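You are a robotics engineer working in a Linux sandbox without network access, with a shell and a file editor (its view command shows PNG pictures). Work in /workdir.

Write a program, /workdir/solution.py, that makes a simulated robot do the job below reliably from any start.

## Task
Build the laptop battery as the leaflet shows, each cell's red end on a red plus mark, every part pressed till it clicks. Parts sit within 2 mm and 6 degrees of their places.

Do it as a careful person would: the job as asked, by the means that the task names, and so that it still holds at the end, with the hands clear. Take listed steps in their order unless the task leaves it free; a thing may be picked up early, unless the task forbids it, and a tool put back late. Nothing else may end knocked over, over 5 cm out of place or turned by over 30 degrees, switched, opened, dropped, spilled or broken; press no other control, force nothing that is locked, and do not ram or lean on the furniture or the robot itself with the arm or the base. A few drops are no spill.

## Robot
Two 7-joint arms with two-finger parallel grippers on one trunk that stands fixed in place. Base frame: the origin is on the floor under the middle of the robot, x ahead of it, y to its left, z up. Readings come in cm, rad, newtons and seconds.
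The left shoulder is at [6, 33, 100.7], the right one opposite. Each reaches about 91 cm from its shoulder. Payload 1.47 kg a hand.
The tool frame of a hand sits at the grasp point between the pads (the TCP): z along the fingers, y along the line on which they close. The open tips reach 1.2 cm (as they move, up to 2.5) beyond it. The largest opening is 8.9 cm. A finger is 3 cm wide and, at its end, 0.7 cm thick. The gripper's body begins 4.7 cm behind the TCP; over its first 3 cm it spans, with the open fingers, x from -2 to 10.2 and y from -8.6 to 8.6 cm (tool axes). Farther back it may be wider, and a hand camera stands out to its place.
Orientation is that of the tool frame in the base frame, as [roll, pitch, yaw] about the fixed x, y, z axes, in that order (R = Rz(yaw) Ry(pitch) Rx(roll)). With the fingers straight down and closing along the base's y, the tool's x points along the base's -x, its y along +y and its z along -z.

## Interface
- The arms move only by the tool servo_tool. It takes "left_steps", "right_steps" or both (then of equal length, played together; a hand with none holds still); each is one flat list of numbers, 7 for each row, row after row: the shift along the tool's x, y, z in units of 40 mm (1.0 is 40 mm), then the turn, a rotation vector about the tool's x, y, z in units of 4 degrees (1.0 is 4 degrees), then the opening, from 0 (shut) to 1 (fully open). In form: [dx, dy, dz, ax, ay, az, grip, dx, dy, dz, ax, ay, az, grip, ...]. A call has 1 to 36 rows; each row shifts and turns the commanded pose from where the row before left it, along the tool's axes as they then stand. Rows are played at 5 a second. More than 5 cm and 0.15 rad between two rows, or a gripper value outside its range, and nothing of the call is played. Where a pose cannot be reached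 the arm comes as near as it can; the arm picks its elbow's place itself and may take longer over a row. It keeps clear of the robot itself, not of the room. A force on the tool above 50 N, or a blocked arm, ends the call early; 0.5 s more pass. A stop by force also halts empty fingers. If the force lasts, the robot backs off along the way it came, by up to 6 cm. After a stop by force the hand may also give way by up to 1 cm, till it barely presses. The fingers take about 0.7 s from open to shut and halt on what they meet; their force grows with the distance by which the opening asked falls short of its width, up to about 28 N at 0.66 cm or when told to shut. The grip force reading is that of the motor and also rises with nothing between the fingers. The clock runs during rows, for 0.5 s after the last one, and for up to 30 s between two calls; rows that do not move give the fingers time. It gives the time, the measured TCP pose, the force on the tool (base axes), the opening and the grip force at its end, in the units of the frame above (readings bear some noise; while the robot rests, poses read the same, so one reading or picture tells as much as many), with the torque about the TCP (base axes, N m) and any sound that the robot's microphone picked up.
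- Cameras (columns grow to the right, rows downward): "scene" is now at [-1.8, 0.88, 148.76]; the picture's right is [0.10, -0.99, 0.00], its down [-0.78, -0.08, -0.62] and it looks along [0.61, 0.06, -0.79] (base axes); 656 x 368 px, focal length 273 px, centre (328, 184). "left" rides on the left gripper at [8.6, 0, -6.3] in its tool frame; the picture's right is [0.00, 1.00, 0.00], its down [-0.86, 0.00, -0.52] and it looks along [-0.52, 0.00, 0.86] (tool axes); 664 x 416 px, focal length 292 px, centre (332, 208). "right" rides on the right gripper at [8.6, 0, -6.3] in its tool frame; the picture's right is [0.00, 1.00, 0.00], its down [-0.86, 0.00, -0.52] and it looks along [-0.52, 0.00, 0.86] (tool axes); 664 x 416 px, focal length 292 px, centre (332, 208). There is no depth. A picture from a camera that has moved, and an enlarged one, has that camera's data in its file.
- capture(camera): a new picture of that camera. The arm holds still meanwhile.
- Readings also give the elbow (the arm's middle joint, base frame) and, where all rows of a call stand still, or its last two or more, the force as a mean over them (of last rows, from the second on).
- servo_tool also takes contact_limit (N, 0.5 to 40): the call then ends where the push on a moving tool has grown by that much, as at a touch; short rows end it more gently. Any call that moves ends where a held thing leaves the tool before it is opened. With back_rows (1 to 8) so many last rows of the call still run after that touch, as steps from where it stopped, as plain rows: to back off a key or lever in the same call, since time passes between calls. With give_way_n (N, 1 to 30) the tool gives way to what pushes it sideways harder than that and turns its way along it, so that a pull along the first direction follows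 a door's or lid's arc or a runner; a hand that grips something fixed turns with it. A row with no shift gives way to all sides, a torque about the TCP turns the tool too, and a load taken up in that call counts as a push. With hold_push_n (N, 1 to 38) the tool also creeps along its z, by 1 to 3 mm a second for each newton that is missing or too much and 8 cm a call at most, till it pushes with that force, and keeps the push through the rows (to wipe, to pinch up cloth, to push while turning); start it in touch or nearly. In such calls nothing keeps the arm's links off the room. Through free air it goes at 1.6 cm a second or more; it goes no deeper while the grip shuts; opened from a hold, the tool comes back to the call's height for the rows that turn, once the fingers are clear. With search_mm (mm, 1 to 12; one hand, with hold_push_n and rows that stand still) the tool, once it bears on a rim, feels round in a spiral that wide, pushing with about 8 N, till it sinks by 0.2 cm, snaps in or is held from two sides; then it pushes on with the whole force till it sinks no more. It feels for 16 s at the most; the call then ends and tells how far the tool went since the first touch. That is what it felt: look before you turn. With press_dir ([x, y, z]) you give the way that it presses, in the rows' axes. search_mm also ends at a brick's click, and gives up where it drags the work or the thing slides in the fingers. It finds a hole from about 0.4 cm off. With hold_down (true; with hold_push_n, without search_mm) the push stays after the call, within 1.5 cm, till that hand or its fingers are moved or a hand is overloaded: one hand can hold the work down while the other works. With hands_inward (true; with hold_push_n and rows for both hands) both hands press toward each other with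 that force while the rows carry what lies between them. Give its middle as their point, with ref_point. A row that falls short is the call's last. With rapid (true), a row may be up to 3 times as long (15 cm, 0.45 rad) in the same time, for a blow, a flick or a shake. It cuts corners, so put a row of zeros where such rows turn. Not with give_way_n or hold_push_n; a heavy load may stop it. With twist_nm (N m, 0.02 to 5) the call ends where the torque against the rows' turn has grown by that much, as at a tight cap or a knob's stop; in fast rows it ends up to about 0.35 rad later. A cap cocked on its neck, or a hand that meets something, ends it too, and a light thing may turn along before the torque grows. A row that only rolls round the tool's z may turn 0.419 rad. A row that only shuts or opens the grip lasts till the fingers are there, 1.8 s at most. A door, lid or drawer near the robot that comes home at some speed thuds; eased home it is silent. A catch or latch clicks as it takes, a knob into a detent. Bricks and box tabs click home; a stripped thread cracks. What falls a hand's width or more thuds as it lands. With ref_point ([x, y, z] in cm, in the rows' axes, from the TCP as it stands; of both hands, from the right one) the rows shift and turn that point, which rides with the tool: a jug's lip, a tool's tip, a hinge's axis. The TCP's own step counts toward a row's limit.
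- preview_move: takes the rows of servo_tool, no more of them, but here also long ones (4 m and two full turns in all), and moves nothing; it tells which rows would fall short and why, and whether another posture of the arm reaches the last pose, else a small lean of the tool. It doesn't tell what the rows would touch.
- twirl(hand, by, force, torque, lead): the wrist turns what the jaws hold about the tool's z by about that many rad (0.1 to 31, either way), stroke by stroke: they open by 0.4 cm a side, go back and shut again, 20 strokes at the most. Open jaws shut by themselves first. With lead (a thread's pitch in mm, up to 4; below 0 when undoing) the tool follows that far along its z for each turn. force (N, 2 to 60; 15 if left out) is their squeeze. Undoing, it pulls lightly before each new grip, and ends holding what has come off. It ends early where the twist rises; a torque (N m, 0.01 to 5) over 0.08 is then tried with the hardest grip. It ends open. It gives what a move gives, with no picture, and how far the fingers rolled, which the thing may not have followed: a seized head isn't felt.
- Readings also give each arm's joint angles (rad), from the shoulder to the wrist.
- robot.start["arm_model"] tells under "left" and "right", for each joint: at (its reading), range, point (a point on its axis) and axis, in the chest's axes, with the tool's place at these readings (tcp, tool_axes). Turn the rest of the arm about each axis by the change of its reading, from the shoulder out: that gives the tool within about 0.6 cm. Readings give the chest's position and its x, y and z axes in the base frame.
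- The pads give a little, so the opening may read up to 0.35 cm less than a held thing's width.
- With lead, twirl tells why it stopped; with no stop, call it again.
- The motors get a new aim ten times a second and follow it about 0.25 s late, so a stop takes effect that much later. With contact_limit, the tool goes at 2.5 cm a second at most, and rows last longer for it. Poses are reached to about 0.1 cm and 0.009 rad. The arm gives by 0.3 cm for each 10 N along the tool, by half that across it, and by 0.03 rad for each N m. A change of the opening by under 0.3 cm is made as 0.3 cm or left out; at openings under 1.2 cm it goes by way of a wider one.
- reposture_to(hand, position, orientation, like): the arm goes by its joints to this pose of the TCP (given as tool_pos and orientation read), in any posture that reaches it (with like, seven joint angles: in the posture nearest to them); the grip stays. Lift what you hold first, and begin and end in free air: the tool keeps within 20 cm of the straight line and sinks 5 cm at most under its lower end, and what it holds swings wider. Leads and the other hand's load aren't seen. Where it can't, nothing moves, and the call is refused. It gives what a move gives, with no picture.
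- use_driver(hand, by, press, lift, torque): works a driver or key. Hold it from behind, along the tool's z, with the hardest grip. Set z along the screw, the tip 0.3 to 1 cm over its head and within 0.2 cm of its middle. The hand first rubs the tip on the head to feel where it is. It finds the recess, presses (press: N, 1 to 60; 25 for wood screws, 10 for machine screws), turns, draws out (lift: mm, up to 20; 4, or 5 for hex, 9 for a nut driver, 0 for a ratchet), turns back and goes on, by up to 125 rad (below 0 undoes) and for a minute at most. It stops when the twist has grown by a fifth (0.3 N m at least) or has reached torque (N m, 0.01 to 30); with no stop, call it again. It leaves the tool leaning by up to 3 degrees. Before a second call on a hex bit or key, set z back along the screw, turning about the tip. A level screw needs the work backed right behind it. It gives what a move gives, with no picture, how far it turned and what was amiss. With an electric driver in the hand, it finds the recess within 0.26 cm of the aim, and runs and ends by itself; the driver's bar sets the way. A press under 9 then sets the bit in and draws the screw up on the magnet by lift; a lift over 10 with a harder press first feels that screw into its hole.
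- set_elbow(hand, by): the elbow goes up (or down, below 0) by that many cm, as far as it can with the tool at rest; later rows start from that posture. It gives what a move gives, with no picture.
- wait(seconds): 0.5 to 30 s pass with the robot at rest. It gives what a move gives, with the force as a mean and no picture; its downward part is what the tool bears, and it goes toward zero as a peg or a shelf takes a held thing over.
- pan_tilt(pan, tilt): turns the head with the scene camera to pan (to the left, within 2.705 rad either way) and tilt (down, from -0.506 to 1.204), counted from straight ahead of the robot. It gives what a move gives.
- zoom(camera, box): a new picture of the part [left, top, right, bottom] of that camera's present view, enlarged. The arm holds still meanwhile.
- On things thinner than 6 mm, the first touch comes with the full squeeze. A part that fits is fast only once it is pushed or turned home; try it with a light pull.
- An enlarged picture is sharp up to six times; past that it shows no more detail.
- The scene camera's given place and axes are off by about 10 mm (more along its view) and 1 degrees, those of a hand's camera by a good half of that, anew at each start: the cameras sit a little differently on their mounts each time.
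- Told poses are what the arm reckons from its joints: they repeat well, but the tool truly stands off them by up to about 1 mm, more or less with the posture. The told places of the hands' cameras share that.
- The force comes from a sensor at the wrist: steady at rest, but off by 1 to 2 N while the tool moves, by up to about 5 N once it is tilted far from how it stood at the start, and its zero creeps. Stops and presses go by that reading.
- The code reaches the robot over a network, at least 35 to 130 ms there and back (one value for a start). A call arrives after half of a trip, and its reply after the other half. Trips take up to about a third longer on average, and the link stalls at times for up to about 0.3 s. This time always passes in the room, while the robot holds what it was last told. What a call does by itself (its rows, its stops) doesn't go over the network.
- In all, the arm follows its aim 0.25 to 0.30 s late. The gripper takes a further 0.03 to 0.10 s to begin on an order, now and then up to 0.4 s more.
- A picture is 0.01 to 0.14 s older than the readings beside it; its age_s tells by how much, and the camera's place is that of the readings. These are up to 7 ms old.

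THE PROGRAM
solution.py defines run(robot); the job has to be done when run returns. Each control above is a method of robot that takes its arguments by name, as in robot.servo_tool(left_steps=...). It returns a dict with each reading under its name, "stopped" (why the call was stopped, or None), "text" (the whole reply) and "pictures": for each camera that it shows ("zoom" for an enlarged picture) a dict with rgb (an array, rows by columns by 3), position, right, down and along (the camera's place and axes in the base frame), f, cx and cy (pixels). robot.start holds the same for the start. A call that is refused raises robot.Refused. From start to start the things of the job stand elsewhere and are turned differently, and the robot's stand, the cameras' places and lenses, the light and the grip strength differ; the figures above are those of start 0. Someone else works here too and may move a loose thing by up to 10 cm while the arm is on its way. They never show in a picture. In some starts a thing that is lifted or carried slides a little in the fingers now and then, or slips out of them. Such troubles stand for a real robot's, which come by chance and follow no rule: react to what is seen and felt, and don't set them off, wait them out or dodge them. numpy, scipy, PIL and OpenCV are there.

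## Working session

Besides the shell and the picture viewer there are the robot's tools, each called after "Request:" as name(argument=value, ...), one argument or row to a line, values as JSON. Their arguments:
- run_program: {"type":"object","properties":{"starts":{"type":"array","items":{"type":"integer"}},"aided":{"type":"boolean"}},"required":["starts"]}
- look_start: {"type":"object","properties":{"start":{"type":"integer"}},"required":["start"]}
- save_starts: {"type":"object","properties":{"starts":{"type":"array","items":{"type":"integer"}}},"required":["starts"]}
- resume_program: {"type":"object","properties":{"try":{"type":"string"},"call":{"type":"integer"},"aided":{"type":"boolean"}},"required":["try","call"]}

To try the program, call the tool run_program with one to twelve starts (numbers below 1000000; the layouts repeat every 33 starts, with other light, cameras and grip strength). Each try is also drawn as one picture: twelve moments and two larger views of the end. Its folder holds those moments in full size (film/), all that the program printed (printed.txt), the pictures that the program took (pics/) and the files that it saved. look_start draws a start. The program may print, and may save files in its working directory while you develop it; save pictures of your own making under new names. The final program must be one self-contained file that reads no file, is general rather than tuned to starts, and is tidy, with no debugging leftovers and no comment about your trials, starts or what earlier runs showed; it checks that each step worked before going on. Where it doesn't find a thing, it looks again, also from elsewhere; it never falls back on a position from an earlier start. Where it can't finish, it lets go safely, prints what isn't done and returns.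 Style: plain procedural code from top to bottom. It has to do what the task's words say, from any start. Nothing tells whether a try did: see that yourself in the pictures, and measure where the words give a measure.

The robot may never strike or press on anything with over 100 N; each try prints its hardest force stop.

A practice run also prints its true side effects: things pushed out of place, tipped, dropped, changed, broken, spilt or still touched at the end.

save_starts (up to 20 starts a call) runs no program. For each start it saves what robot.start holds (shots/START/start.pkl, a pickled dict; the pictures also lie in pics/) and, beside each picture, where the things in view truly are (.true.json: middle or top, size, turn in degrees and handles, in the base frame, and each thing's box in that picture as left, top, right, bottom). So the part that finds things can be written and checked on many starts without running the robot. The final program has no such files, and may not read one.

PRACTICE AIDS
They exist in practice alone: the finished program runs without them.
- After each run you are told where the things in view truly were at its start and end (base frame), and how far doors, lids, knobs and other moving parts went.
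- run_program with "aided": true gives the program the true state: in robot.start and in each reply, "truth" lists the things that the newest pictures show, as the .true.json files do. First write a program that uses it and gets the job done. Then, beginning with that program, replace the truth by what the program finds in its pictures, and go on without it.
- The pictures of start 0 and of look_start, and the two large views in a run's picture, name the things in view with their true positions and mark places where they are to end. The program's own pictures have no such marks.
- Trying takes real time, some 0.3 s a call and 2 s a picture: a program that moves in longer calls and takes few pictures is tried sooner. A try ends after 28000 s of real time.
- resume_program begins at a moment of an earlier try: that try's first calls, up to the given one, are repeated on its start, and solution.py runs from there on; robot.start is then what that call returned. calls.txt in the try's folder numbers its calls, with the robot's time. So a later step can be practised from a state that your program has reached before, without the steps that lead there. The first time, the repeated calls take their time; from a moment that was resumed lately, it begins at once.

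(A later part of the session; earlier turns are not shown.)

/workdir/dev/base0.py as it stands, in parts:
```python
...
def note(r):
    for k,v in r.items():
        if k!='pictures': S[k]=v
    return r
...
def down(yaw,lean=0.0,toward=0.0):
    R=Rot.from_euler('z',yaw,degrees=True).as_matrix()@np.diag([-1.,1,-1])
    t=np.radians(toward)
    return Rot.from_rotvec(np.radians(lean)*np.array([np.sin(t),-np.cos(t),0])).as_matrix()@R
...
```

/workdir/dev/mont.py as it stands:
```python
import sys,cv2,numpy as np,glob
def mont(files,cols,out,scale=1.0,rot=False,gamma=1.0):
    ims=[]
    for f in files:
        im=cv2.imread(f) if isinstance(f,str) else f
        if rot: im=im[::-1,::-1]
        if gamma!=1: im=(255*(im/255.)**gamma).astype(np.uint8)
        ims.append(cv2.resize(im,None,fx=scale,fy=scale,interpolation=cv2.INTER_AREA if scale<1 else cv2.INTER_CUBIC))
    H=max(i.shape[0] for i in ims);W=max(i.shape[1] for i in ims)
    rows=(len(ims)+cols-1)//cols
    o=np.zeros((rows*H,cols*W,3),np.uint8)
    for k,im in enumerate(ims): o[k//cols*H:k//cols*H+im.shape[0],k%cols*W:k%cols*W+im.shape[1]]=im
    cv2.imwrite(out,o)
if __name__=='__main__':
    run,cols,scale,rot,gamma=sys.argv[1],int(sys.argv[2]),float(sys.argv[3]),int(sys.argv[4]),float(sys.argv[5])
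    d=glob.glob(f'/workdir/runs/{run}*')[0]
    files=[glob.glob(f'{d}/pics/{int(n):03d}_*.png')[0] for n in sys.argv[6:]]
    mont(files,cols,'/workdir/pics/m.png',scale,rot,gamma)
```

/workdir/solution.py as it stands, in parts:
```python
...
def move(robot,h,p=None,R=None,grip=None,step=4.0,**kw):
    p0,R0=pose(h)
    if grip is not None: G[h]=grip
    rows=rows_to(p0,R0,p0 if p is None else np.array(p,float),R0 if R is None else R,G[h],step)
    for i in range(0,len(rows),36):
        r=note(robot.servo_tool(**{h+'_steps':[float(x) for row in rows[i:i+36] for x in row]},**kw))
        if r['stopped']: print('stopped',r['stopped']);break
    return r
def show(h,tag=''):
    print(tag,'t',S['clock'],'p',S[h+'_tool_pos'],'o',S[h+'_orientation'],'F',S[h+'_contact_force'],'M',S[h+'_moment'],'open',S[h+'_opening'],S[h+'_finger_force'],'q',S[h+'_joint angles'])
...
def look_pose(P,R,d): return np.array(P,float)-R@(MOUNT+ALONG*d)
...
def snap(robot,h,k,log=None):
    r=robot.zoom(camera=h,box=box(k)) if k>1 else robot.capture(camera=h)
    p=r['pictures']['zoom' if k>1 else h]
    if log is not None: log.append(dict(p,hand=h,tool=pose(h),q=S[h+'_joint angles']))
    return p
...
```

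Request:
run_program(
  starts=[0],
)

```text
start 0: the program ran to its end; ended at 60 s after 66 calls; force stops 0; side effects: none; picture: runs/004_start0/film.png
truly, at the start (base frame, cm): control board middle [52.0, 4.0, 75.9], turned -90.0 degrees; yellow contact block middle [56.2, -26.8, 75.6], turned 136.0 degrees; battery cell middle [51.9, 22.2, 75.7], turned 70.0 degrees; battery cell middle [74.9, -20.5, 75.7], turned 92.0 degrees; battery cell middle [52.1, 32.3, 75.7], turned -114.0 degrees; battery cell middle [46.7, -19.8, 75.7], turned -59.0 degrees; battery cell middle [43.8, 15.2, 75.7], turned -130.0 degrees; battery cell middle [69.8, -22.6, 75.7], turned -72.0 degrees; battery lid middle [71.7, 2.0, 75.9], turned -90.0 degrees; grey battery foot middle [61.7, 23.3, 75.3], turned 30.0 degrees; grey battery foot middle [58.7, -16.6, 75.3], turned 72.0 degrees
truly, at the end (base frame, cm): control board middle [52.0, 4.0, 75.9], turned -90.0 degrees; yellow contact block middle [56.2, -26.8, 75.6], turned 136.0 degrees; battery cell middle [51.9, 22.2, 75.7], turned 70.0 degrees; battery cell middle [74.9, -20.5, 75.7], turned 92.0 degrees; battery cell middle [52.1, 32.3, 75.7], turned -114.0 degrees; battery cell middle [46.7, -19.8, 75.7], turned -59.0 degrees; battery cell middle [43.8, 15.2, 75.7], turned -130.0 degrees; battery cell middle [69.8, -22.6, 75.7], turned -72.0 degrees; battery lid middle [71.7, 2.0, 75.9], turned -90.0 degrees; grey battery foot middle [61.7, 23.3, 75.3], turned 30.0 degrees; grey battery foot middle [58.7, -16.6, 75.3], turned 72.0 degrees; battery shell middle [61.5, 2.0, 75.6], turned -90.0 degrees; battery work board middle [59.5, 2.0, 74.7], turned -90.0 degrees; battery leaflet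 middle [89.4, 1.0, 87.3], turned -84.0 degrees
4,  2. , 90.9])) t 32.6 p [54.17, -2.6, 93.97] o [3.141, 0.002, 3.133] F [-0.2, -0.3, 0.2] M [0.05, -0.03, 0.0] open 8.88 0.0 q [-1.614, -1.203, 1.445, 1.571, 1.201, 1.686, 3.063]
(180, 31, array([57.5,  2. , 91.2])) t 33.7 p [54.21, -2.56, 93.85] o [3.122, 0.002, 3.074] F [-0.3, 0.2, 0.3] M [-0.01, -0.06, 0.0] open 8.88 0.1 q [-1.728, -1.569, 1.105, 1.571, 1.59, 2.037, 3.063]
(225, 0, array([65.7, -2.2, 92.7])) t 34.8 p [54.71, -2.59, 93.8] o [3.121, 0.0, -3.093] F [-0.2, 0.0, 0.2] M [0.01, -0.05, 0.0] open 8.88 0.1 q [-1.744, -1.557, 1.115, 1.548, 1.59, 2.03, 2.95]
(270, 0, array([61.5, -3.9, 92.7])) t 35.7 p [54.71, -2.59, 93.79] o [3.121, 0.0, -3.084] F [0.0, -0.4, 0.3] M [0.05, -0.01, 0.0] open 8.88 0.0 q [-1.742, -1.557, 1.115, 1.548, 1.59, 2.03, 2.941]
(270, 0, array([61.5,  0.2, 85.8])) t 36.6 p [54.71, -2.59, 93.8] o [3.121, 0.0, -3.084] F [0.1, -0.2, 0.2] M [0.02, 0.0, -0.01] open 8.88 0.1 q [-1.742, -1.557, 1.115, 1.548, 1.59, 2.03, 2.941]
(180, 31, array([57.5,  2. , 95.2])) t 37.5 p [54.71, -2.59, 93.8] o [3.121, 0.0, -3.084] F [-0.1, -0.3, 0.4] M [0.05, -0.02, 0.0] open 8.88 0.0 q [-1.742, -1.557, 1.115, 1.548, 1.59, 2.03, 2.941]
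 t 42.9 p [52.29, -26.81, 85.82] o [3.14, -0.543, 0.007] F [0.1, 0.1, 0.1] M [-0.03, 0.06, -0.02] open 8.88 0.0 q [-1.37, -1.627, 1.447, 2.541, 1.885, 1.3, -0.808]
 t 44.4 p [58.02, -26.8, 86.4] o [-3.141, 0.0, -0.002] F [-0.3, 0.0, 0.5] M [0.01, -0.06, -0.01] open 8.88 0.1 q [-1.911, -1.433, 1.403, 1.864, 1.388, 1.689, -0.654]
 t 47.5 p [56.16, -25.05, 86.32] o [-3.14, -0.002, 1.567] F [0.1, -0.1, 0.2] M [0.02, 0.02, -0.01] open 8.88 0.0 q [-1.817, -1.351, 1.443, 1.932, 1.321, 1.613, -2.194]
 t 50.6 p [51.73, -26.78, 85.66] o [-3.138, 0.267, -3.141] F [-0.2, 0.1, 0.2] M [-0.01, 0.0, -0.01] open 8.88 0.2 q [-1.478, -0.08, 1.635, 2.482, 0.082, 0.393, -3.046]
 t 52.0 p [51.92, -25.99, 85.66] o [-3.035, 0.251, -2.882] F [-0.1, -0.3, 0.0] M [0.03, -0.01, 0.01] open 8.88 0.0 q [-2.464, -0.019, 2.63, 2.466, -0.185, 0.405, -3.061]
 t 52.9 p [51.91, -25.87, 85.64] o [-3.037, 0.251, -2.872] F [0.3, -0.3, 0.1] M [0.05, 0.06, 0.01] open 8.88 0.0 q [-2.461, -0.019, 2.628, 2.466, -0.18, 0.403, -3.072]
 t 56.4 p [58.65, -14.76, 86.11] o [3.141, -0.005, 1.569] F [-0.6, 0.8, 0.1] M [-0.08, -0.08, -0.02] open 8.88 0.0 q [-2.283, -0.473, 2.538, 1.82, 0.332, 0.946, -1.457]
 t 59.5 p [54.26, -16.68, 85.29] o [3.141, 0.265, 3.14] F [-0.1, -0.2, 0.3] M [0.03, 0.01, 0.01] open 8.88 0.1 q [-2.267, -0.182, 2.615, 2.295, -0.005, 0.44, -2.77]
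```

```bash
cd /workdir; cut -c1-260 runs/004_start0/printed.txt | head -32; ls runs/004_start0/ runs/004_start0/pics | grep -v json | tr '\n' ' '; head -20 runs/004_start0/calls.txt | cut -c1-200
```

```text
(0, 0, array([56.6,  2. , 90.9])) t 3.2 p [56.71, 2.06, 90.99] o [3.14, 0.0, 3.14] F [-0.1, 0.0, 0.3] M [0.01, -0.02, 0.0] open 8.88 0.0 q [1.044, 0.546, -0.63, 1.573, 0.344, 1.136, -2.806]
(0, 25, array([60.1,  2. , 91.6])) t 5.1 p [59.99, 1.95, 91.53] o [-3.138, -0.208, -3.138] F [-0.4, 0.1, 0.3] M [-0.02, -0.06, 0.0] open 8.88 0.0 q [0.766, 0.829, -0.525, 1.037, 0.454, 1.562, -2.836]
(45, 0, array([56.6, -2.9, 94.4])) t 7.8 p [56.66, -2.89, 94.25] o [3.138, 0.002, -2.362] F [0.1, -0.3, 0.4] M [0.04, -0.01, 0.0] open 8.88 0.0 q [1.117, 0.66, -0.731, 1.349, 0.436, 1.299, -1.988]
(90, 0, array([61.5, -4.9, 94.4])) t 9.7 p [61.42, -4.9, 94.32] o [3.142, 0.0, -1.569] F [-0.3, 0.0, 0.0] M [0.01, -0.03, 0.02] open 8.88 0.1 q [0.977, 0.915, -0.798, 0.942, 0.606, 1.482, -1.211]
(90, 0, array([61.5,  0.2, 85.8])) t 11.8 p [61.52, 0.12, 85.92] o [3.142, 0.002, -1.569] F [-0.3, 0.0, 0.3] M [0.0, -0.05, 0.0] open 8.88 0.0 q [1.059, 0.876, -0.817, 1.316, 0.639, 1.216, -1.361]
(135, 0, array([66.4, -2.9, 94.4])) t 14.9 p [66.22, -2.77, 94.36] o [3.14, -0.009, -0.785] F [-0.2, -0.1, -0.2] M [0.02, -0.02, 0.0] open 8.88 0.1 q [0.513, 1.108, 0.106, 0.401, -0.093, 1.627, -0.232]
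(180, 0, array([66.4,  2. , 90.9])) t 16.9 p [66.65, 1.06, 91.63] o [-3.14, 0.005, -0.129] F [0.2, 0.0, 0.0] M [0.0, 0.02, 0.0] open 8.88 0.0 q [0.482, 1.401, -0.024, -0.075, 0.026, 1.822, 0.354]
(180, 31, array([57.5,  2. , 91.2])) t 17.8 p [66.64, 1.04, 91.66] o [-3.14, 0.005, -0.131] F [0.2, 0.0, 0.0] M [0.0, 0.02, 0.0] open 8.88 0.1 q [0.483, 1.4, -0.024, -0.075, 0.026, 1.822, 0.354]
(225, 0, array([65.7,  6.2, 92.7])) t 18.9 p [66.79, 1.72, 91.82] o [-3.136, 0.012, -0.002] F [0.3, -0.2, 0.2] M [0.03, 0.04, 0.0] open 8.88 0.1 q [0.473, 1.393, -0.024, -0.07, 0.026, 1.831, 0.473]
(270, 0, array([61.5,  7.9, 92.7])) t 19.9 p [66.65, 1.88, 91.92] o [-3.128, 0.023, 0.068] F [0.0, -0.1, 0.1] M [0.01, 0.0, 0.0] open 8.88 0.1 q [0.473, 1.379, -0.026, -0.047, 0.026, 1.836, 0.541]
(270, 0, array([61.5,  3.8, 85.8])) t 20.8 p [66.6, 1.86, 91.69] o [-3.129, 0.021, 0.138] F [0.1, -0.3, 0.1] M [0.03, 0.01, 0.0] open 8.88 0.2 q [0.473, 1.391, -0.026, -0.065, 0.028, 1.838, 0.611]
(180, 31, array([57.5,  2. , 95.2])) t 21.7 p [66.62, 1.76, 91.8] o [-3.129, 0.021, 0.136] F [0.0, -0.1, 0.1] M [0.01, 0.0, 0.0] open 8.88 0.0 q [0.473, 1.384, -0.026, -0.052, 0.028, 1.834, 0.611]
(0, 0, array([56.6,  2. , 90.9])) t 27.1 p [54.18, -2.68, 93.97] o [-3.14, 0.0, 3.141] F [-0.2, 0.1, -0.1] M [-0.01, -0.04, -0.01] open 8.88 0.1 q [-1.611, -1.169, 1.475, 1.573, 1.164, 1.658, 3.063]
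(0, 25, array([60.1,  2. , 91.6])) t 28.1 p [54.18, -2.7, 93.97] o [3.141, 0.0, 3.141] F [-0.3, -0.1, 0.2] M [0.01, -0.04, 0.0] open 8.88 0.1 q [-1.611, -1.168, 1.475, 1.574, 1.166, 1.656, 3.061]
(45, 0, array([56.6,  6.9, 94.4])) t 29.0 p [54.18, -2.61, 93.97] o [3.141, 0.002, 3.131] F [-0.3, -0.2, 0.0] M [0.04, -0.04, -0.01] open 8.88 0.1 q [-1.614, -1.204, 1.445, 1.571, 1.201, 1.686, 3.063]
(90, 0, array([61.5,  8.9, 94.4])) t 29.9 p [54.17, -2.6, 93.97] o [3.141, 0.002, 3.133] F [-0.3, -0.4, 0.1] M [0.07, -0.04, 0.0] open 8.88 0.1 q [-1.614, -1.203, 1.445, 1.571, 1.201, 1.686, 3.063]
(90, 0, array([61.5,  3.8, 85.8])) t 30.8 p [54.17, -2.6, 93.97] o [3.141, 0.002, 3.133] F [-0.2, -0.4, 0.2] M [0.07, -0.03, 0.0] open 8.88 0.2 q [-1.614, -1.203, 1.445, 1.571, 1.201, 1.686, 3.063]
(135, 0, array([66.4,  6.9, 94.4])) t 31.7 p [54.17, -2.6, 93.97] o [3.141, 0.002, 3.133] F [-0.2, -0.4, 0.0] M [0.07, -0.03, 0.0] open 8.88 0.1 q [-1.614, -1.203, 1.445, 1.571, 1.201, 1.686, 3.063]
(180, 0, array([66.4,  2. , 90.9])) t 32.6 p [54.17, -2.6, 93.97] o [3.141, 0.002, 3.133] F [-0.2, -0.3, 0.2] M [0.05, -0.03, 0.0] open 8.88 0.0 q [-1.614, -1.203, 1.445, 1.571, 1.201, 1.686, 3.063]
(180, 31, array([57.5,  2. , 91.2])) t 33.7 p [54.21, -2.56, 93.85] o [3.122, 0.002, 3.074] F [-0.3, 0.2, 0.3] M [-0.01, -0.06, 0.0] open 8.88 0.1 q [-1.728, -1.569, 1.105, 1.571, 1.59, 2.037, 3.063]
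(225, 0, array([65.7, -2.2, 92.7])) t 34.8 p [54.71, -2.59, 93.8] o [3.121, 0.0, -3.093] F [-0.2, 0.0, 0.2] M [0.01, -0.05, 0.0] open 8.88 0.1 q [-1.744, -1.557, 1.115, 1.548, 1.59, 2.03, 2.95]
(270, 0, array([61.5, -3.9, 92.7])) t 35.7 p [54.71, -2.59, 93.79] o [3.121, 0.0, -3.084] F [0.0, -0.4, 0.3] M [0.05, -0.01, 0.0] open 8.88 0.0 q [-1.742, -1.557, 1.115, 1.548, 1.59, 2.03, 2.941]
(270, 0, array([61.5,  0.2, 85.8])) t 36.6 p [54.71, -2.59, 93.8] o [3.121, 0.0, -3.084] F [0.1, -0.2, 0.2] M [0.02, 0.0, -0.01] open 8.88 0.1 q [-1.742, -1.557, 1.115, 1.548, 1.59, 2.03, 2.941]
(180, 31, array([57.5,  2. , 95.2])) t 37.5 p [54.71, -2.59, 93.8] o [3.121, 0.0, -3.084] F [-0.1, -0.3, 0.4] M [0.05, -0.02, 0.0] open 8.88 0.0 q [-1.742, -1.557, 1.115, 1.548, 1.59, 2.03, 2.941]
 t 42.9 p [52.29, -26.81, 85.82] o [3.14, -0.543, 0.007] F [0.1, 0.1, 0.1] M [-0.03, 0.06, -0.02] open 8.88 0.0 q [-1.37, -1.627, 1.447, 2.541, 1.885, 1.3, -0.808]
 t 44.4 p [58.02, -26.8, 86.4] o [-3.141, 0.0, -0.002] F [-0.3, 0.0, 0.5] M [0.01, -0.06, -0.01] open 8.88 0.1 q [-1.911, -1.433, 1.403, 1.864, 1.388, 1.689, -0.654]
 t 47.5 p [56.16, -25.05, 86.32] o [-3.14, -0.002, 1.567] F [0.1, -0.1, 0.2] M [0.02, 0.02, -0.01] open 8.88 0.0 q [-1.817, -1.351, 1.443, 1.932, 1.321, 1.613, -2.194]
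 t 50.6 p [51.73, -26.78, 85.66] o [-3.138, 0.267, -3.141] F [-0.2, 0.1, 0.2] M [-0.01, 0.0, -0.01] open 8.88 0.2 q [-1.478, -0.08, 1.635, 2.482, 0.082, 0.393, -3.046]
 t 52.0 p [51.92, -25.99, 85.66] o [-3.035, 0.251, -2.882] F [-0.1, -0.3, 0.0] M [0.03, -0.01, 0.01] open 8.88 0.0 q [-2.464, -0.019, 2.63, 2.466, -0.185, 0.405, -3.061]
 t 52.9 p [51.91, -25.87, 85.64] o [-3.037, 0.251, -2.872] F [0.3, -0.3, 0.1] M [0.05, 0.06, 0.01] open 8.88 0.0 q [-2.461, -0.019, 2.628, 2.466, -0.18, 0.403, -3.072]
 t 56.4 p [58.65, -14.76, 86.11] o [3.141, -0.005, 1.569] F [-0.6, 0.8, 0.1] M [-0.08, -0.08, -0.02] open 8.88 0.0 q [-2.283, -0.473, 2.538, 1.82, 0.332, 0.946, -1.457]
 t 59.5 p [54.26, -16.68, 85.29] o [3.141, 0.265, 3.14] F [-0.1, -0.2, 0.3] M [0.03, 0.01, 0.01] open 8.88 0.1 q [-2.267, -0.182, 2.615, 2.295, -0.005, 0.44, -2.77]
runs/004_start0/: calls.txt film film.png log.pkl pics printed.txt solution.py  runs/004_start0/pics: 000_left.png 000_right.png 000_scene.png 002_zoom.png 005_zoom.png 007_zoom.png 009_zoom.png 012_left.png 014_zoom.png 017_zoom.png 019_zoom.png 021_zoom.png 023_zoom.png 025_left.png 027_zoom.png 032_zoom.png 035_zoom.png 037_zoom.png 039_zoom.png 041_right.png 043_zoom.png 045_zoom.png 048_zoom.png 050_zoom.png 052_zoom.png 054_right.png 056_zoom.png 059_zoom.png 061_zoom.png 063_zoom.png 066_zoom.png 068_zoom.png 070_zoom.png 073_zoom.png 075_zoom.png 1 3.2 s servo_tool
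2 3.3 s zoom
3 5.1 s servo_tool
4 5.2 s zoom
5 7.8 s servo_tool
6 7.9 s zoom
7 9.7 s servo_tool
8 9.8 s zoom
9 11.8 s servo_tool
10 11.9 s capture
11 14.9 s servo_tool
12 15.0 s zoom
13 16.9 s servo_tool
14 16.9 s zoom
15 17.8 s servo_tool
16 17.9 s zoom
17 18.9 s servo_tool
18 19.0 s zoom
19 19.9 s servo_tool
20 19.9 s zoom
```

```bash
cd /workdir; python3 dev/mont.py 004 3 0.8 0 0.8 59 61 63 66 73 75; cat dev/mont.py >/dev/null; python3 -c "
import pickle;l=pickle.load(open('runs/004_start0/log.pkl','rb'));print(len(l))"
```

```text
32
```

View /workdir/pics/m.png

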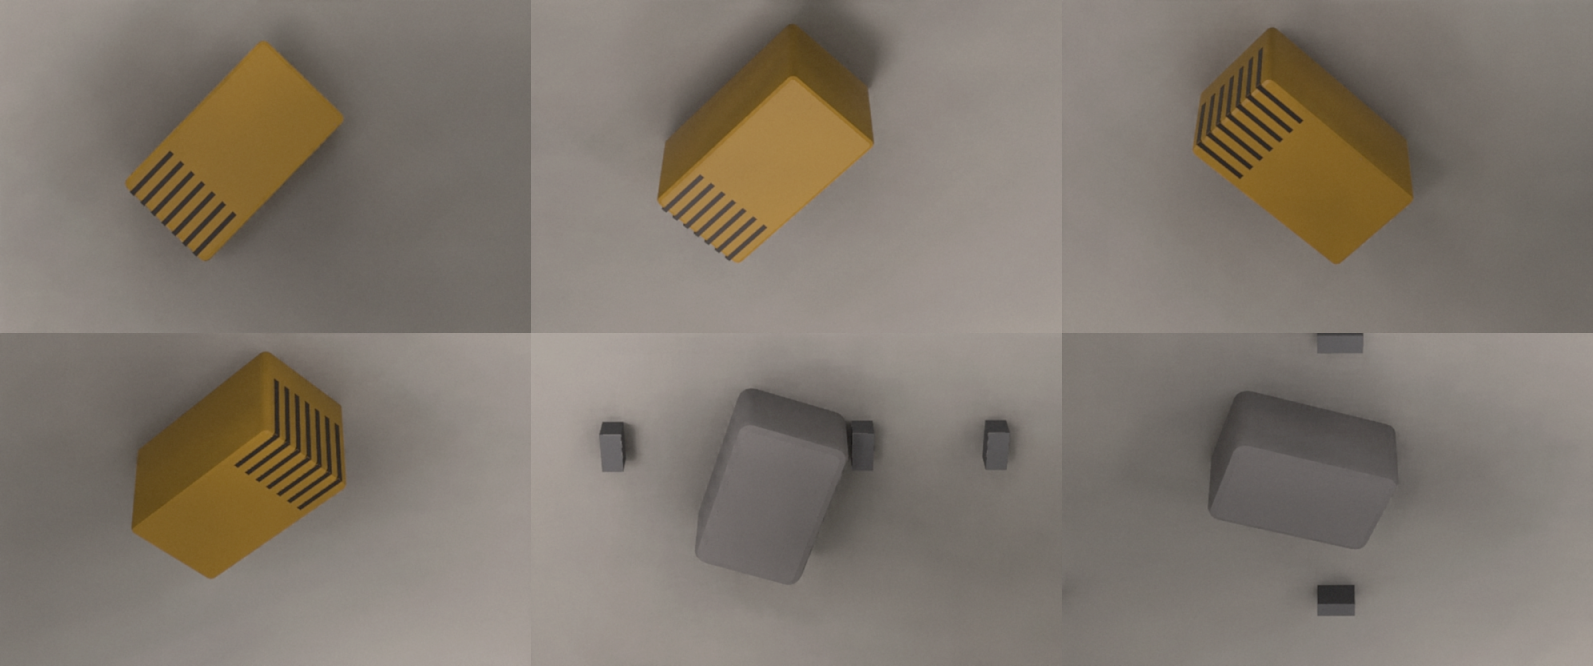

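```bash
cd /workdir; cat > dev/cal0.py <<'EOF'
import pickle,numpy as np,cv2
from scipy.spatial.transform import Rotation as Rot
from scipy.optimize import least_squares
log=pickle.load(open('runs/004_start0/log.pkl','rb'))
def crosses(rgb):
    f=rgb.astype(np.float32)+4
    red=((f[...,0]>1.7*f[...,1])&(f[...,0]>1.7*f[...,2])&(f[...,0]>50)).astype(np.uint8)
    cs,hi=cv2.findContours(red,cv2.RETR_CCOMP,cv2.CHAIN_APPROX_NONE)
    out=[]
    for c,hh in zip(cs,hi[0]):
        if hh[3]>=0 and cv2.contourArea(c)>15:
            m=np.zeros(red.shape,np.uint8);cv2.drawContours(m,[c],-1,1,-1);m=cv2.dilate(m,np.ones((3,3)))
            g=f[...,1];lo=np.percentile(g[m>0],10);w=np.clip(g-lo,0,None)*m
            yy,xx=np.indices(g.shape)
            out.append([(w*xx).sum()/w.sum()+.5,(w*yy).sum()/w.sum()+.5])
    return np.array(out)
def cam(p,x):
    R=np.stack([p['right'],p['down'],p['along']],1)
    return p['position']+R@x[:3],R@Rot.from_rotvec(x[3:6]).as_matrix()
def proj(p,x,P):
    c,R=cam(p,x);d=(np.atleast_2d(P)-c)@R
    return d[:,:2]/d[:,2:]*p['f']+[p['cx'],p['cy']]
P0=np.array([[61.5+a,2+b,75.0] for a in(-2.1,2.1) for b in(-9.3,-2.4,4.5)])
if __name__=='__main__':
  for sel in (range(0,12),[12,19,20]):
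    obs=[]
    for i in sel:
        p=log[i];c=crosses(p['rgb']);u=proj(p,np.zeros(6),P0)
        for cc in c:
            j=np.argmin(np.linalg.norm(u-cc,axis=1))
            if np.linalg.norm(u[j]-cc)<30: obs.append((i,j,cc))
    def res(x):
        P=P0+x[6:].reshape(6,3)
        return np.concatenate([proj(log[i],x,P[j])[0]-cc for i,j,cc in obs]+[x[:3]*.3,x[3:6]*10])
    r=least_squares(res,np.zeros(24),loss='soft_l1')
    print(len(obs),r.x[:3],np.degrees(r.x[3:6]));print(np.round(P0+r.x[6:].reshape(6,3)-[61.5,2,0],3))
    e=r.fun[:-6].reshape(-1,2)
    for i in sel:
        k=[n for n,o in enumerate(obs) if o[0]==i]
        if k: print(i,len(k),np.round(e[k].mean(0),2),np.round(e[k].std(0),2),log[i]['f'])
    if len(sel)>5: np.save('dev/xl0.npy',r.x[:6])
EOF
python3 dev/cal0.py
```

```text
22 [0.46771478 0.19945534 1.24981636] [-0.24282767 -0.15893807 -0.91998614]
[[-1.958 -9.3   74.919]
 [-1.967 -2.371 74.895]
 [-1.993  4.567 74.917]
 [ 2.271 -9.301 74.882]
 [ 2.246 -2.361 74.89 ]
 [ 2.241  4.581 74.869]]
0 6 [0.14 0.05] [0.06 0.05] 437.6
1 6 [-0.12  0.01] [0.06 0.02] 437.6
2 4 [0.13 0.05] [0.11 0.08] 379.3
3 2 [-0.15 -0.45] [0.18 0.17] 379.3
4 2 [ 0.02 -0.04] [0.01 0.08] 291.8
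9 1 [-0.1   0.32] [0. 0.] 379.3
11 1 [-0.25  0.05] [0. 0.] 437.6
18 [ 0.30434725  0.46269602 -0.11624762] [-0.25606895  0.74573758 -0.46204233]
[[-2.35  -8.923 76.332]
 [-2.384 -2.272 76.25 ]
 [-2.492  4.354 76.312]
 [ 1.652 -8.877 76.386]
 [ 1.651 -2.23  76.277]
 [ 1.619  4.438 76.225]]
12 6 [ 0.02 -0.01] [0.03 0.04] 437.6
19 6 [-0.01  0.01] [0.02 0.02] 437.6
20 6 [-0.01  0.01] [0.02 0.03] 379.3
```

```bash
cd /workdir; cat > dev/kin.py <<'EOF'
ARM={}
def load_arms(start):
    chest=np.array(start['chest position'],float)
    for h in('left','right'):
        m=start['arm_model'][h]
        ARM[h]=dict(at=np.array(m['at']),range=np.array(m['range']),point=np.array(m['point'])+chest,
                    axis=np.array(m['axis'])/np.linalg.norm(m['axis'],axis=1)[:,None],tcp=np.array(m['tcp'])+chest,R=np.array(m['tool_axes']).T)
def rotm(v): return Rot.from_rotvec(v).as_matrix()
def fk(h,q):
    a=ARM[h];R=np.eye(3);t=np.zeros(3);pts=[];axs=[]
    turns=rotm(a['axis']*(q-a['at'])[:,None])
    for Ri,p,ax in zip(turns,a['point'],a['axis']):
        pts.append(R@p+t);axs.append(R@ax)
        t=t+R@(p-Ri@p);R=R@Ri
    p=R@a['tcp']+t;pts=np.array(pts);axs=np.array(axs)
    return p,R@a['R'],np.vstack([np.cross(axs,p-pts).T,30*axs.T]),pts
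def ik(h,p,R,roll=0.0):
    sh=ARM[h]['point'][0];sg=1 if h=='left' else -1
    d=p-R[:,2]*24.7-sh
    q=np.array([-sg*np.arctan2(d[1],d[0]),0.5,roll,1.6,0,1.1,0])
    R0=fk(h,q)[1];ax=fk(h,q)[2][3:,6]/30
    q[6]=np.arctan2(np.cross(R0[:,0],R[:,0])@ax,R0[:,0]@R[:,0])
    free=[0,1,3,4,5,6]
    for _ in range(40):
        pp,RR,J,_p=fk(h,q)
        e=np.r_[p-pp,30*Rot.from_matrix(R@RR.T).as_rotvec()]
        if np.linalg.norm(e)<0.01: break
        J=J[:,free];dq=np.linalg.solve(J.T@J+0.5*np.eye(6),J.T@e)
        q[free]+=dq*min(1,0.4/np.abs(dq).max())
    else: return None
    q[6]=(q[6]+np.pi)%(2*np.pi)-np.pi
    lo,hi=ARM[h]['range'].T
    if q[3]<0.7 or (q<lo+0.1).any() or (q>hi-0.1).any(): return None
    return q
def posture(h,p,R):
    for roll in (0,-0.3,0.3,-0.6,0.6):
        q=ik(h,p,R,roll)
        if q is not None: return q
def goto(robot,h,p,R):
    q=posture(h,np.array(p,float),R)
    if q is None: print('no ik',p); return None
    try:
        return note(robot.reposture_to(hand=h,position=[float(x) for x in p],orientation=[float(x) for x in Rot.from_matrix(R).as_euler('xyz')],like=[float(x) for x in q]))
    except robot.Refused as e:
        print('refused',e)
EOF
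cat dev/base0.py dev/kin.py > dev/lib0.py; python3 - <<'EOF'
import sys;sys.path.insert(0,'/workdir/dev')
from lib0 import *
import time
st=pickle.load(open('/workdir/shots/0/start.pkl','rb'));load_arms(st)
for h,q in (('left',[0.937, 0.632, -0.63, 1.518, 0.396, 1.121, -2.918]),('right',[-1.911, -1.433, 1.403, 1.864, 1.388, 1.689, -0.654])):
    p,R,_,_=fk(h,np.array(q));print(p,Rot.from_matrix(R).as_euler('xyz'))
t=time.time()
for h in('left','right'):
  for yaw in(0,90,180,270):
    print(h,yaw,np.round(posture(h,np.array([61.5,2,78]),down(yaw)),2))
print(time.time()-t)
for s in range(20):
    st=pickle.load(open(f'/workdir/shots/{s}/start.pkl','rb'));print(s,st['left_joint angles'],st['right_joint angles'],st['left_elbow'],st['right_elbow'])
EOF
```

```text
[60.63745589  5.93633791 88.74126267] [3.14126594e+00 8.37466416e-04 3.13957005e+00]
[ 58.02336177 -26.74798752  86.36866431] [ 3.14024168e+00  9.71913780e-05 -1.98689499e-03]
left 0 [ 0.51  0.78  0.    1.46 -0.    0.9  -2.63]
left 90 [ 0.51  0.78  0.    1.46 -0.    0.9  -1.06]
left 180 [ 0.51  0.78  0.    1.46 -0.    0.9   0.51]
left 270 [ 0.51  0.78  0.    1.46 -0.    0.9   2.08]
right 0 [ 0.56  0.85  0.    1.33  0.    0.96 -2.58]
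right 90 [0.56 0.85 0.   1.33 0.   0.96 2.13]
right 180 [0.56 0.85 0.   1.33 0.   0.96 0.56]
right 270 [ 0.56  0.85  0.    1.33  0.    0.96 -1.01]
0.022305011749267578
0 [1.044, -0.588, -0.572, 2.114, -0.307, 1.541, -2.581] [-1.265, -0.738, 0.463, 2.332, 0.305, 1.497, 2.206] [2.12, 45.3, 127.5] [3.4, -16.79, 125.49]
1 [1.429, -0.766, -0.806, 2.171, -0.529, 1.559, -2.353] [0.487, -0.009, 0.093, 1.904, 0.002, 1.246, -2.562] [7.19, 51.1, 124.3] [10.2, -30.2, 129.99]
2 [0.682, -0.293, -0.26, 2.143, -0.079, 1.283, -2.686] [1.443, -0.475, -0.827, 1.991, -0.346, 1.489, -2.438] [3.99, 36.28, 130.2] [8.61, -43.72, 128.39]
3 [0.637, -0.442, -0.286, 2.206, -0.124, 1.361, -2.738] [1.454, -0.344, -0.895, 2.124, -0.281, 1.25, -2.463] [0.51, 38.9, 129.3] [9.32, -40.19, 129.4]
4 [0.586, -0.541, -0.281, 2.171, -0.143, 1.494, -2.787] [0.855, -0.318, -0.202, 2.014, -0.063, 1.442, -2.471] [-2.1, 40.21, 128.39] [3.99, -36.89, 130.12]
5 [0.681, -0.248, -0.248, 2.19, -0.065, 1.192, -2.676] [1.026, -0.445, -0.368, 2.082, -0.155, 1.478, -2.436] [5.11, 35.4, 130.41] [3.41, -41.0, 129.29]
6 [1.415, -0.817, -0.801, 2.206, -0.55, 1.574, -2.342] [0.723, -0.133, -0.216, 2.056, -0.03, 1.216, -2.625] [6.81, 52.2, 123.42] [7.69, -32.98, 130.42]
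7 [1.335, -0.534, -0.942, 2.196, -0.442, 1.307, -2.553] [0.634, -0.12, -0.124, 2.009, -0.016, 1.253, -2.627] [7.29, 45.9, 127.5] [7.7, -32.6, 130.4]
8 [1.215, -0.251, -0.677, 2.026, -0.162, 1.316, -2.546] [1.405, -0.545, -0.796, 2.039, -0.384, 1.506, -2.429] [7.9, 37.29, 130.1] [7.7, -45.5, 127.71]
9 [-1.349, -0.445, 0.956, 1.923, 0.36, 1.491, 2.67] [0.67, -0.106, 0.066, 1.864, 0.007, 1.384, -2.407] [7.99, 22.4, 128.41] [7.39, -31.4, 130.39]
10 [1.445, -0.824, -0.763, 2.103, -0.536, 1.682, -2.337] [0.761, -0.23, -0.087, 1.99, -0.019, 1.384, -2.461] [7.2, 52.2, 123.39] [5.1, -34.41, 130.42]
11 [2.094, -0.52, -1.693, 1.794, -0.536, 1.316, -2.611] [1.45, -0.384, -0.913, 2.185, -0.319, 1.216, -2.452] [17.99, 43.5, 125.8] [9.19, -41.4, 129.1]
12 [1.293, -0.543, -1.066, 2.159, -0.489, 1.3, -2.704] [1.45, -0.363, -0.873, 2.056, -0.283, 1.333, -2.463] [6.81, 46.7, 127.09] [9.11, -40.7, 129.31]
13 [0.977, -0.436, -0.712, 2.246, -0.291, 1.248, -2.728] [0.094, 0.199, 0.518, 1.6, -0.099, 1.37, -2.519] [3.9, 42.21, 128.89] [16.0, -29.4, 128.49]
14 [1.033, -0.778, -0.691, 2.157, -0.464, 1.627, -2.67] [0.237, 0.059, 0.253, 1.728, -0.016, 1.356, -2.649] [-0.2, 49.9, 124.4] [12.31, -30.09, 129.61]
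15 [0.578, -0.312, -0.295, 2.257, -0.096, 1.187, -2.806] [1.602, -0.569, -1.138, 2.068, -0.522, 1.367, -2.491] [3.3, 36.6, 130.1] [11.19, -46.81, 126.6]
16 [-1.747, -0.489, 1.478, 1.918, 0.51, 1.304, 2.714] [0.45, -0.054, 0.096, 1.962, 0.005, 1.234, -2.599] [13.49, 20.79, 126.78] [9.0, -31.0, 130.2]
17 [-0.845, -0.429, 0.572, 2.283, 0.241, 1.234, 2.747] [-0.342, -0.564, -0.094, 1.995, -0.051, 1.707, 2.714] [2.7, 24.98, 129.21] [-4.79, -29.7, 128.3]
18 [-1.438, 0.443, 1.677, 1.984, -0.468, 1.243, -2.73] [0.531, -0.075, 0.002, 1.993, 0.0, 1.222, -2.609] [12.81, 44.21, 127.41] [8.6, -31.4, 130.31]
19 [0.92, -0.578, -0.745, 2.281, -0.393, 1.326, -2.78] [0.489, -0.012, 0.091, 1.876, 0.002, 1.278, -2.562] [1.08, 45.3, 127.32] [10.11, -30.31, 130.09]
```

```bash
cd /workdir; cat dev/lib0.py > solution.py; cat >> solution.py <<'EOF'
def run(robot):
    note(robot.start); load_arms(robot.start)
    log=[]
    T=[61.5,2,75]
    for h,sg in(('left',1),('right',-1)):
        if h=='right':
            goto(robot,'left',[38,33,100],down(180)); 
        for yaw,lean,tow,d,k in [(0,0,0,26,1.5),(0,12,180,26,1.5),(60,10,0,26,1.2),(90,10,0,26,1),(120,15,0,26,1.2),(180,10,0,26,1.5),(180,31,0,24,1.4),(180,31,0,34,2),(225,0,0,26,1.2),(270,0,0,26,1),(270,0,0,20,1)]:
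            R=down(sg*yaw,lean,tow)
            p=look_pose(T,R,d)
            r=goto(robot,h,p,R)
            if r is None: continue
            show(h,str((yaw,lean,np.round(p,1))))
            snap(robot,h,k,log)
    print(r['text'])
    pickle.dump(log,open('log.pkl','wb'))
    goto(robot,'right',[45,-10,85],down(-90))
    h='right'
    for g in (1.0,0.75,0.5,0.35,0.25,0.18,0.0):
        move(robot,h,[47,-8,78.5],down(-90),grip=g)
        note(robot.wait(seconds=0.5))
        r=move(robot,h,[47,-8,75],down(-90),step=0.15,contact_limit=3); show(h,f'g {g}')
        r=note(robot.wait(seconds=0.5)); show(h,'   ')
    print(r['text'])
    move(robot,h,[47,-8,90],down(-90),grip=0.2)
    goto(robot,'right',[50,-8,90],down(0))
    R=Rot.from_euler('x',-90+31.2,degrees=True).as_matrix()@down(270)
    goto(robot,'left',look_pose([50,-8,90],R,30),R); show('left')
    snap(robot,'left',4,log)
    goto(robot,'right',[50,-8,90],down(-90))
    snap(robot,'left',4,log)
    move(robot,h,grip=0.0);note(robot.wait(seconds=0.5))
    snap(robot,'left',4,log)
    move(robot,h,grip=0.45);note(robot.wait(seconds=0.5))
    snap(robot,'left',4,log)
    pickle.dump(log,open('log.pkl','wb'))
EOF
```

```text
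(no output)
```

Request:
run_program(
  starts=[0],
)

```text
start 0: the program ran to its end; ended at 111 s after 86 calls; force stops 0; side effects: none; picture: runs/005_start0/film.png
truly, at the start (base frame, cm): control board middle [52.0, 4.0, 75.9], turned -90.0 degrees; yellow contact block middle [56.2, -26.8, 75.6], turned 136.0 degrees; battery cell middle [51.9, 22.2, 75.7], turned 70.0 degrees; battery cell middle [74.9, -20.5, 75.7], turned 92.0 degrees; battery cell middle [52.1, 32.3, 75.7], turned -114.0 degrees; battery cell middle [46.7, -19.8, 75.7], turned -59.0 degrees; battery cell middle [43.8, 15.2, 75.7], turned -130.0 degrees; battery cell middle [69.8, -22.6, 75.7], turned -72.0 degrees; battery lid middle [71.7, 2.0, 75.9], turned -90.0 degrees; grey battery foot middle [61.7, 23.3, 75.3], turned 30.0 degrees; grey battery foot middle [58.7, -16.6, 75.3], turned 72.0 degrees
truly, at the end (base frame, cm): control board middle [52.0, 4.0, 75.9], turned -90.0 degrees; yellow contact block middle [56.2, -26.8, 75.6], turned 136.0 degrees; battery cell middle [51.9, 22.2, 75.7], turned 70.0 degrees; battery cell middle [74.9, -20.5, 75.7], turned 92.0 degrees; battery cell middle [52.1, 32.3, 75.7], turned -114.0 degrees; battery cell middle [46.7, -19.8, 75.7], turned -59.0 degrees; battery cell middle [43.8, 15.2, 75.7], turned -130.0 degrees; battery cell middle [69.8, -22.6, 75.7], turned -72.0 degrees; battery lid middle [71.7, 2.0, 75.9], turned -90.0 degrees; grey battery foot middle [58.7, -16.6, 75.3], turned 72.0 degrees; battery work board middle [59.5, 2.0, 74.7], turned -90.0 degrees; battery shell middle [61.5, 2.0, 75.6], turned -90.0 degrees; battery leaflet middle [89.4, 1.0, 87.3], turned -84.0 degrees
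-1.019]
stopped stopped in row 10 (right hand): the force on the tool changed by as much as was asked; the commanded pose now lies on the row's line, as far along as the tool got
g 0.25 t 83.9 p [47.01, -8.0, 77.34] o [-3.14, 0.0, 1.568] F [-0.4, -0.5, 0.9] M [0.05, -0.01, -0.01] open 2.16 0.1 q [0.52, 0.356, 0.026, 2.203, -0.016, 0.585, -1.011]
    t 85.0 p [47.02, -8.0, 77.34] o [-3.14, 0.0, 1.568] F [-0.2, -0.4, 0.8] M [0.06, -0.01, -0.01] open 2.19 0.1 q [0.52, 0.356, 0.026, 2.203, -0.016, 0.585, -1.011]
stopped stopped in row 10 (right hand): the force on the tool changed by as much as was asked; the commanded pose now lies on the row's line, as far along as the tool got
g 0.18 t 90.1 p [47.0, -8.03, 77.34] o [-3.139, 0.0, 1.576] F [-0.1, -0.2, 0.5] M [0.01, 0.02, 0.0] open 1.57 0.0 q [0.515, 0.354, 0.031, 2.204, -0.019, 0.585, -1.016]
    t 91.1 p [47.01, -8.03, 77.34] o [-3.141, 0.0, 1.576] F [-0.2, -0.1, 0.3] M [-0.01, -0.01, -0.01] open 1.57 0.1 q [0.515, 0.354, 0.031, 2.204, -0.017, 0.583, -1.016]
stopped stopped in row 11 (right hand): the force on the tool changed by as much as was asked; the commanded pose now lies on the row's line, as far along as the tool got
g 0.0 t 96.3 p [46.96, -7.97, 77.25] o [-3.14, 0.0, 1.567] F [-0.1, -0.3, 0.6] M [0.03, 0.02, 0.0] open 0.0 22.9 q [0.515, 0.358, 0.033, 2.203, -0.019, 0.583, -1.005]
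    t 97.4 p [46.97, -7.97, 77.25] o [-3.14, 0.0, 1.567] F [-0.1, -0.2, 0.5] M [0.02, 0.0, 0.01] open 0.0 23.0 q [0.515, 0.358, 0.033, 2.203, -0.019, 0.583, -1.005]
clock: 97.4
left_tool_pos: [37.99, 32.96, 99.99]
left_orientation: [3.14, -0.003, 0.003]
left_contact_force: [0.1, -0.2, -0.3]
left_mean force: [0.1, -0.24, -0.3]
left_moment: [0.03, 0.02, 0.0]
left_opening: 8.88
left_finger_force: 0.1
left_joint angles: [0.003, -0.543, -0.003, 2.445, 0.0, 1.234, 0.005]
left_elbow: [-4.61, 33.1, 128.5]
right_tool_pos: [46.97, -7.97, 77.25]
right_orientation: [-3.14, 0.0, 1.567]
right_contact_force: [-0.1, -0.2, 0.5]
right_mean force: [-0.04, -0.13, 0.52]
right_moment: [0.02, 0.0, 0.01]
right_opening: 0.0
right_finger_force: 23.0
right_joint angles: [0.515, 0.358, 0.033, 2.203, -0.019, 0.583, -1.005]
right_elbow: [19.1, -25.41, 126.31]
chest position: [0.01, 0.01, 100.7]
chest axes: [[1.0, 0.0, 0.0], [0.0, 1.0, 0.0], [0.0, 0.0, 1.0]]
head pan, tilt: [0.105, 0.908]
 t 103.5 p [49.95, 12.13, 94.08] o [3.142, 1.028, 1.569] F [-0.4, -0.1, 0.2] M [0.05, -0.03, -0.02] open 8.88 0.1 q [0.072, 0.103, -0.016, 2.241, 1.196, 1.168, 0.89]
```

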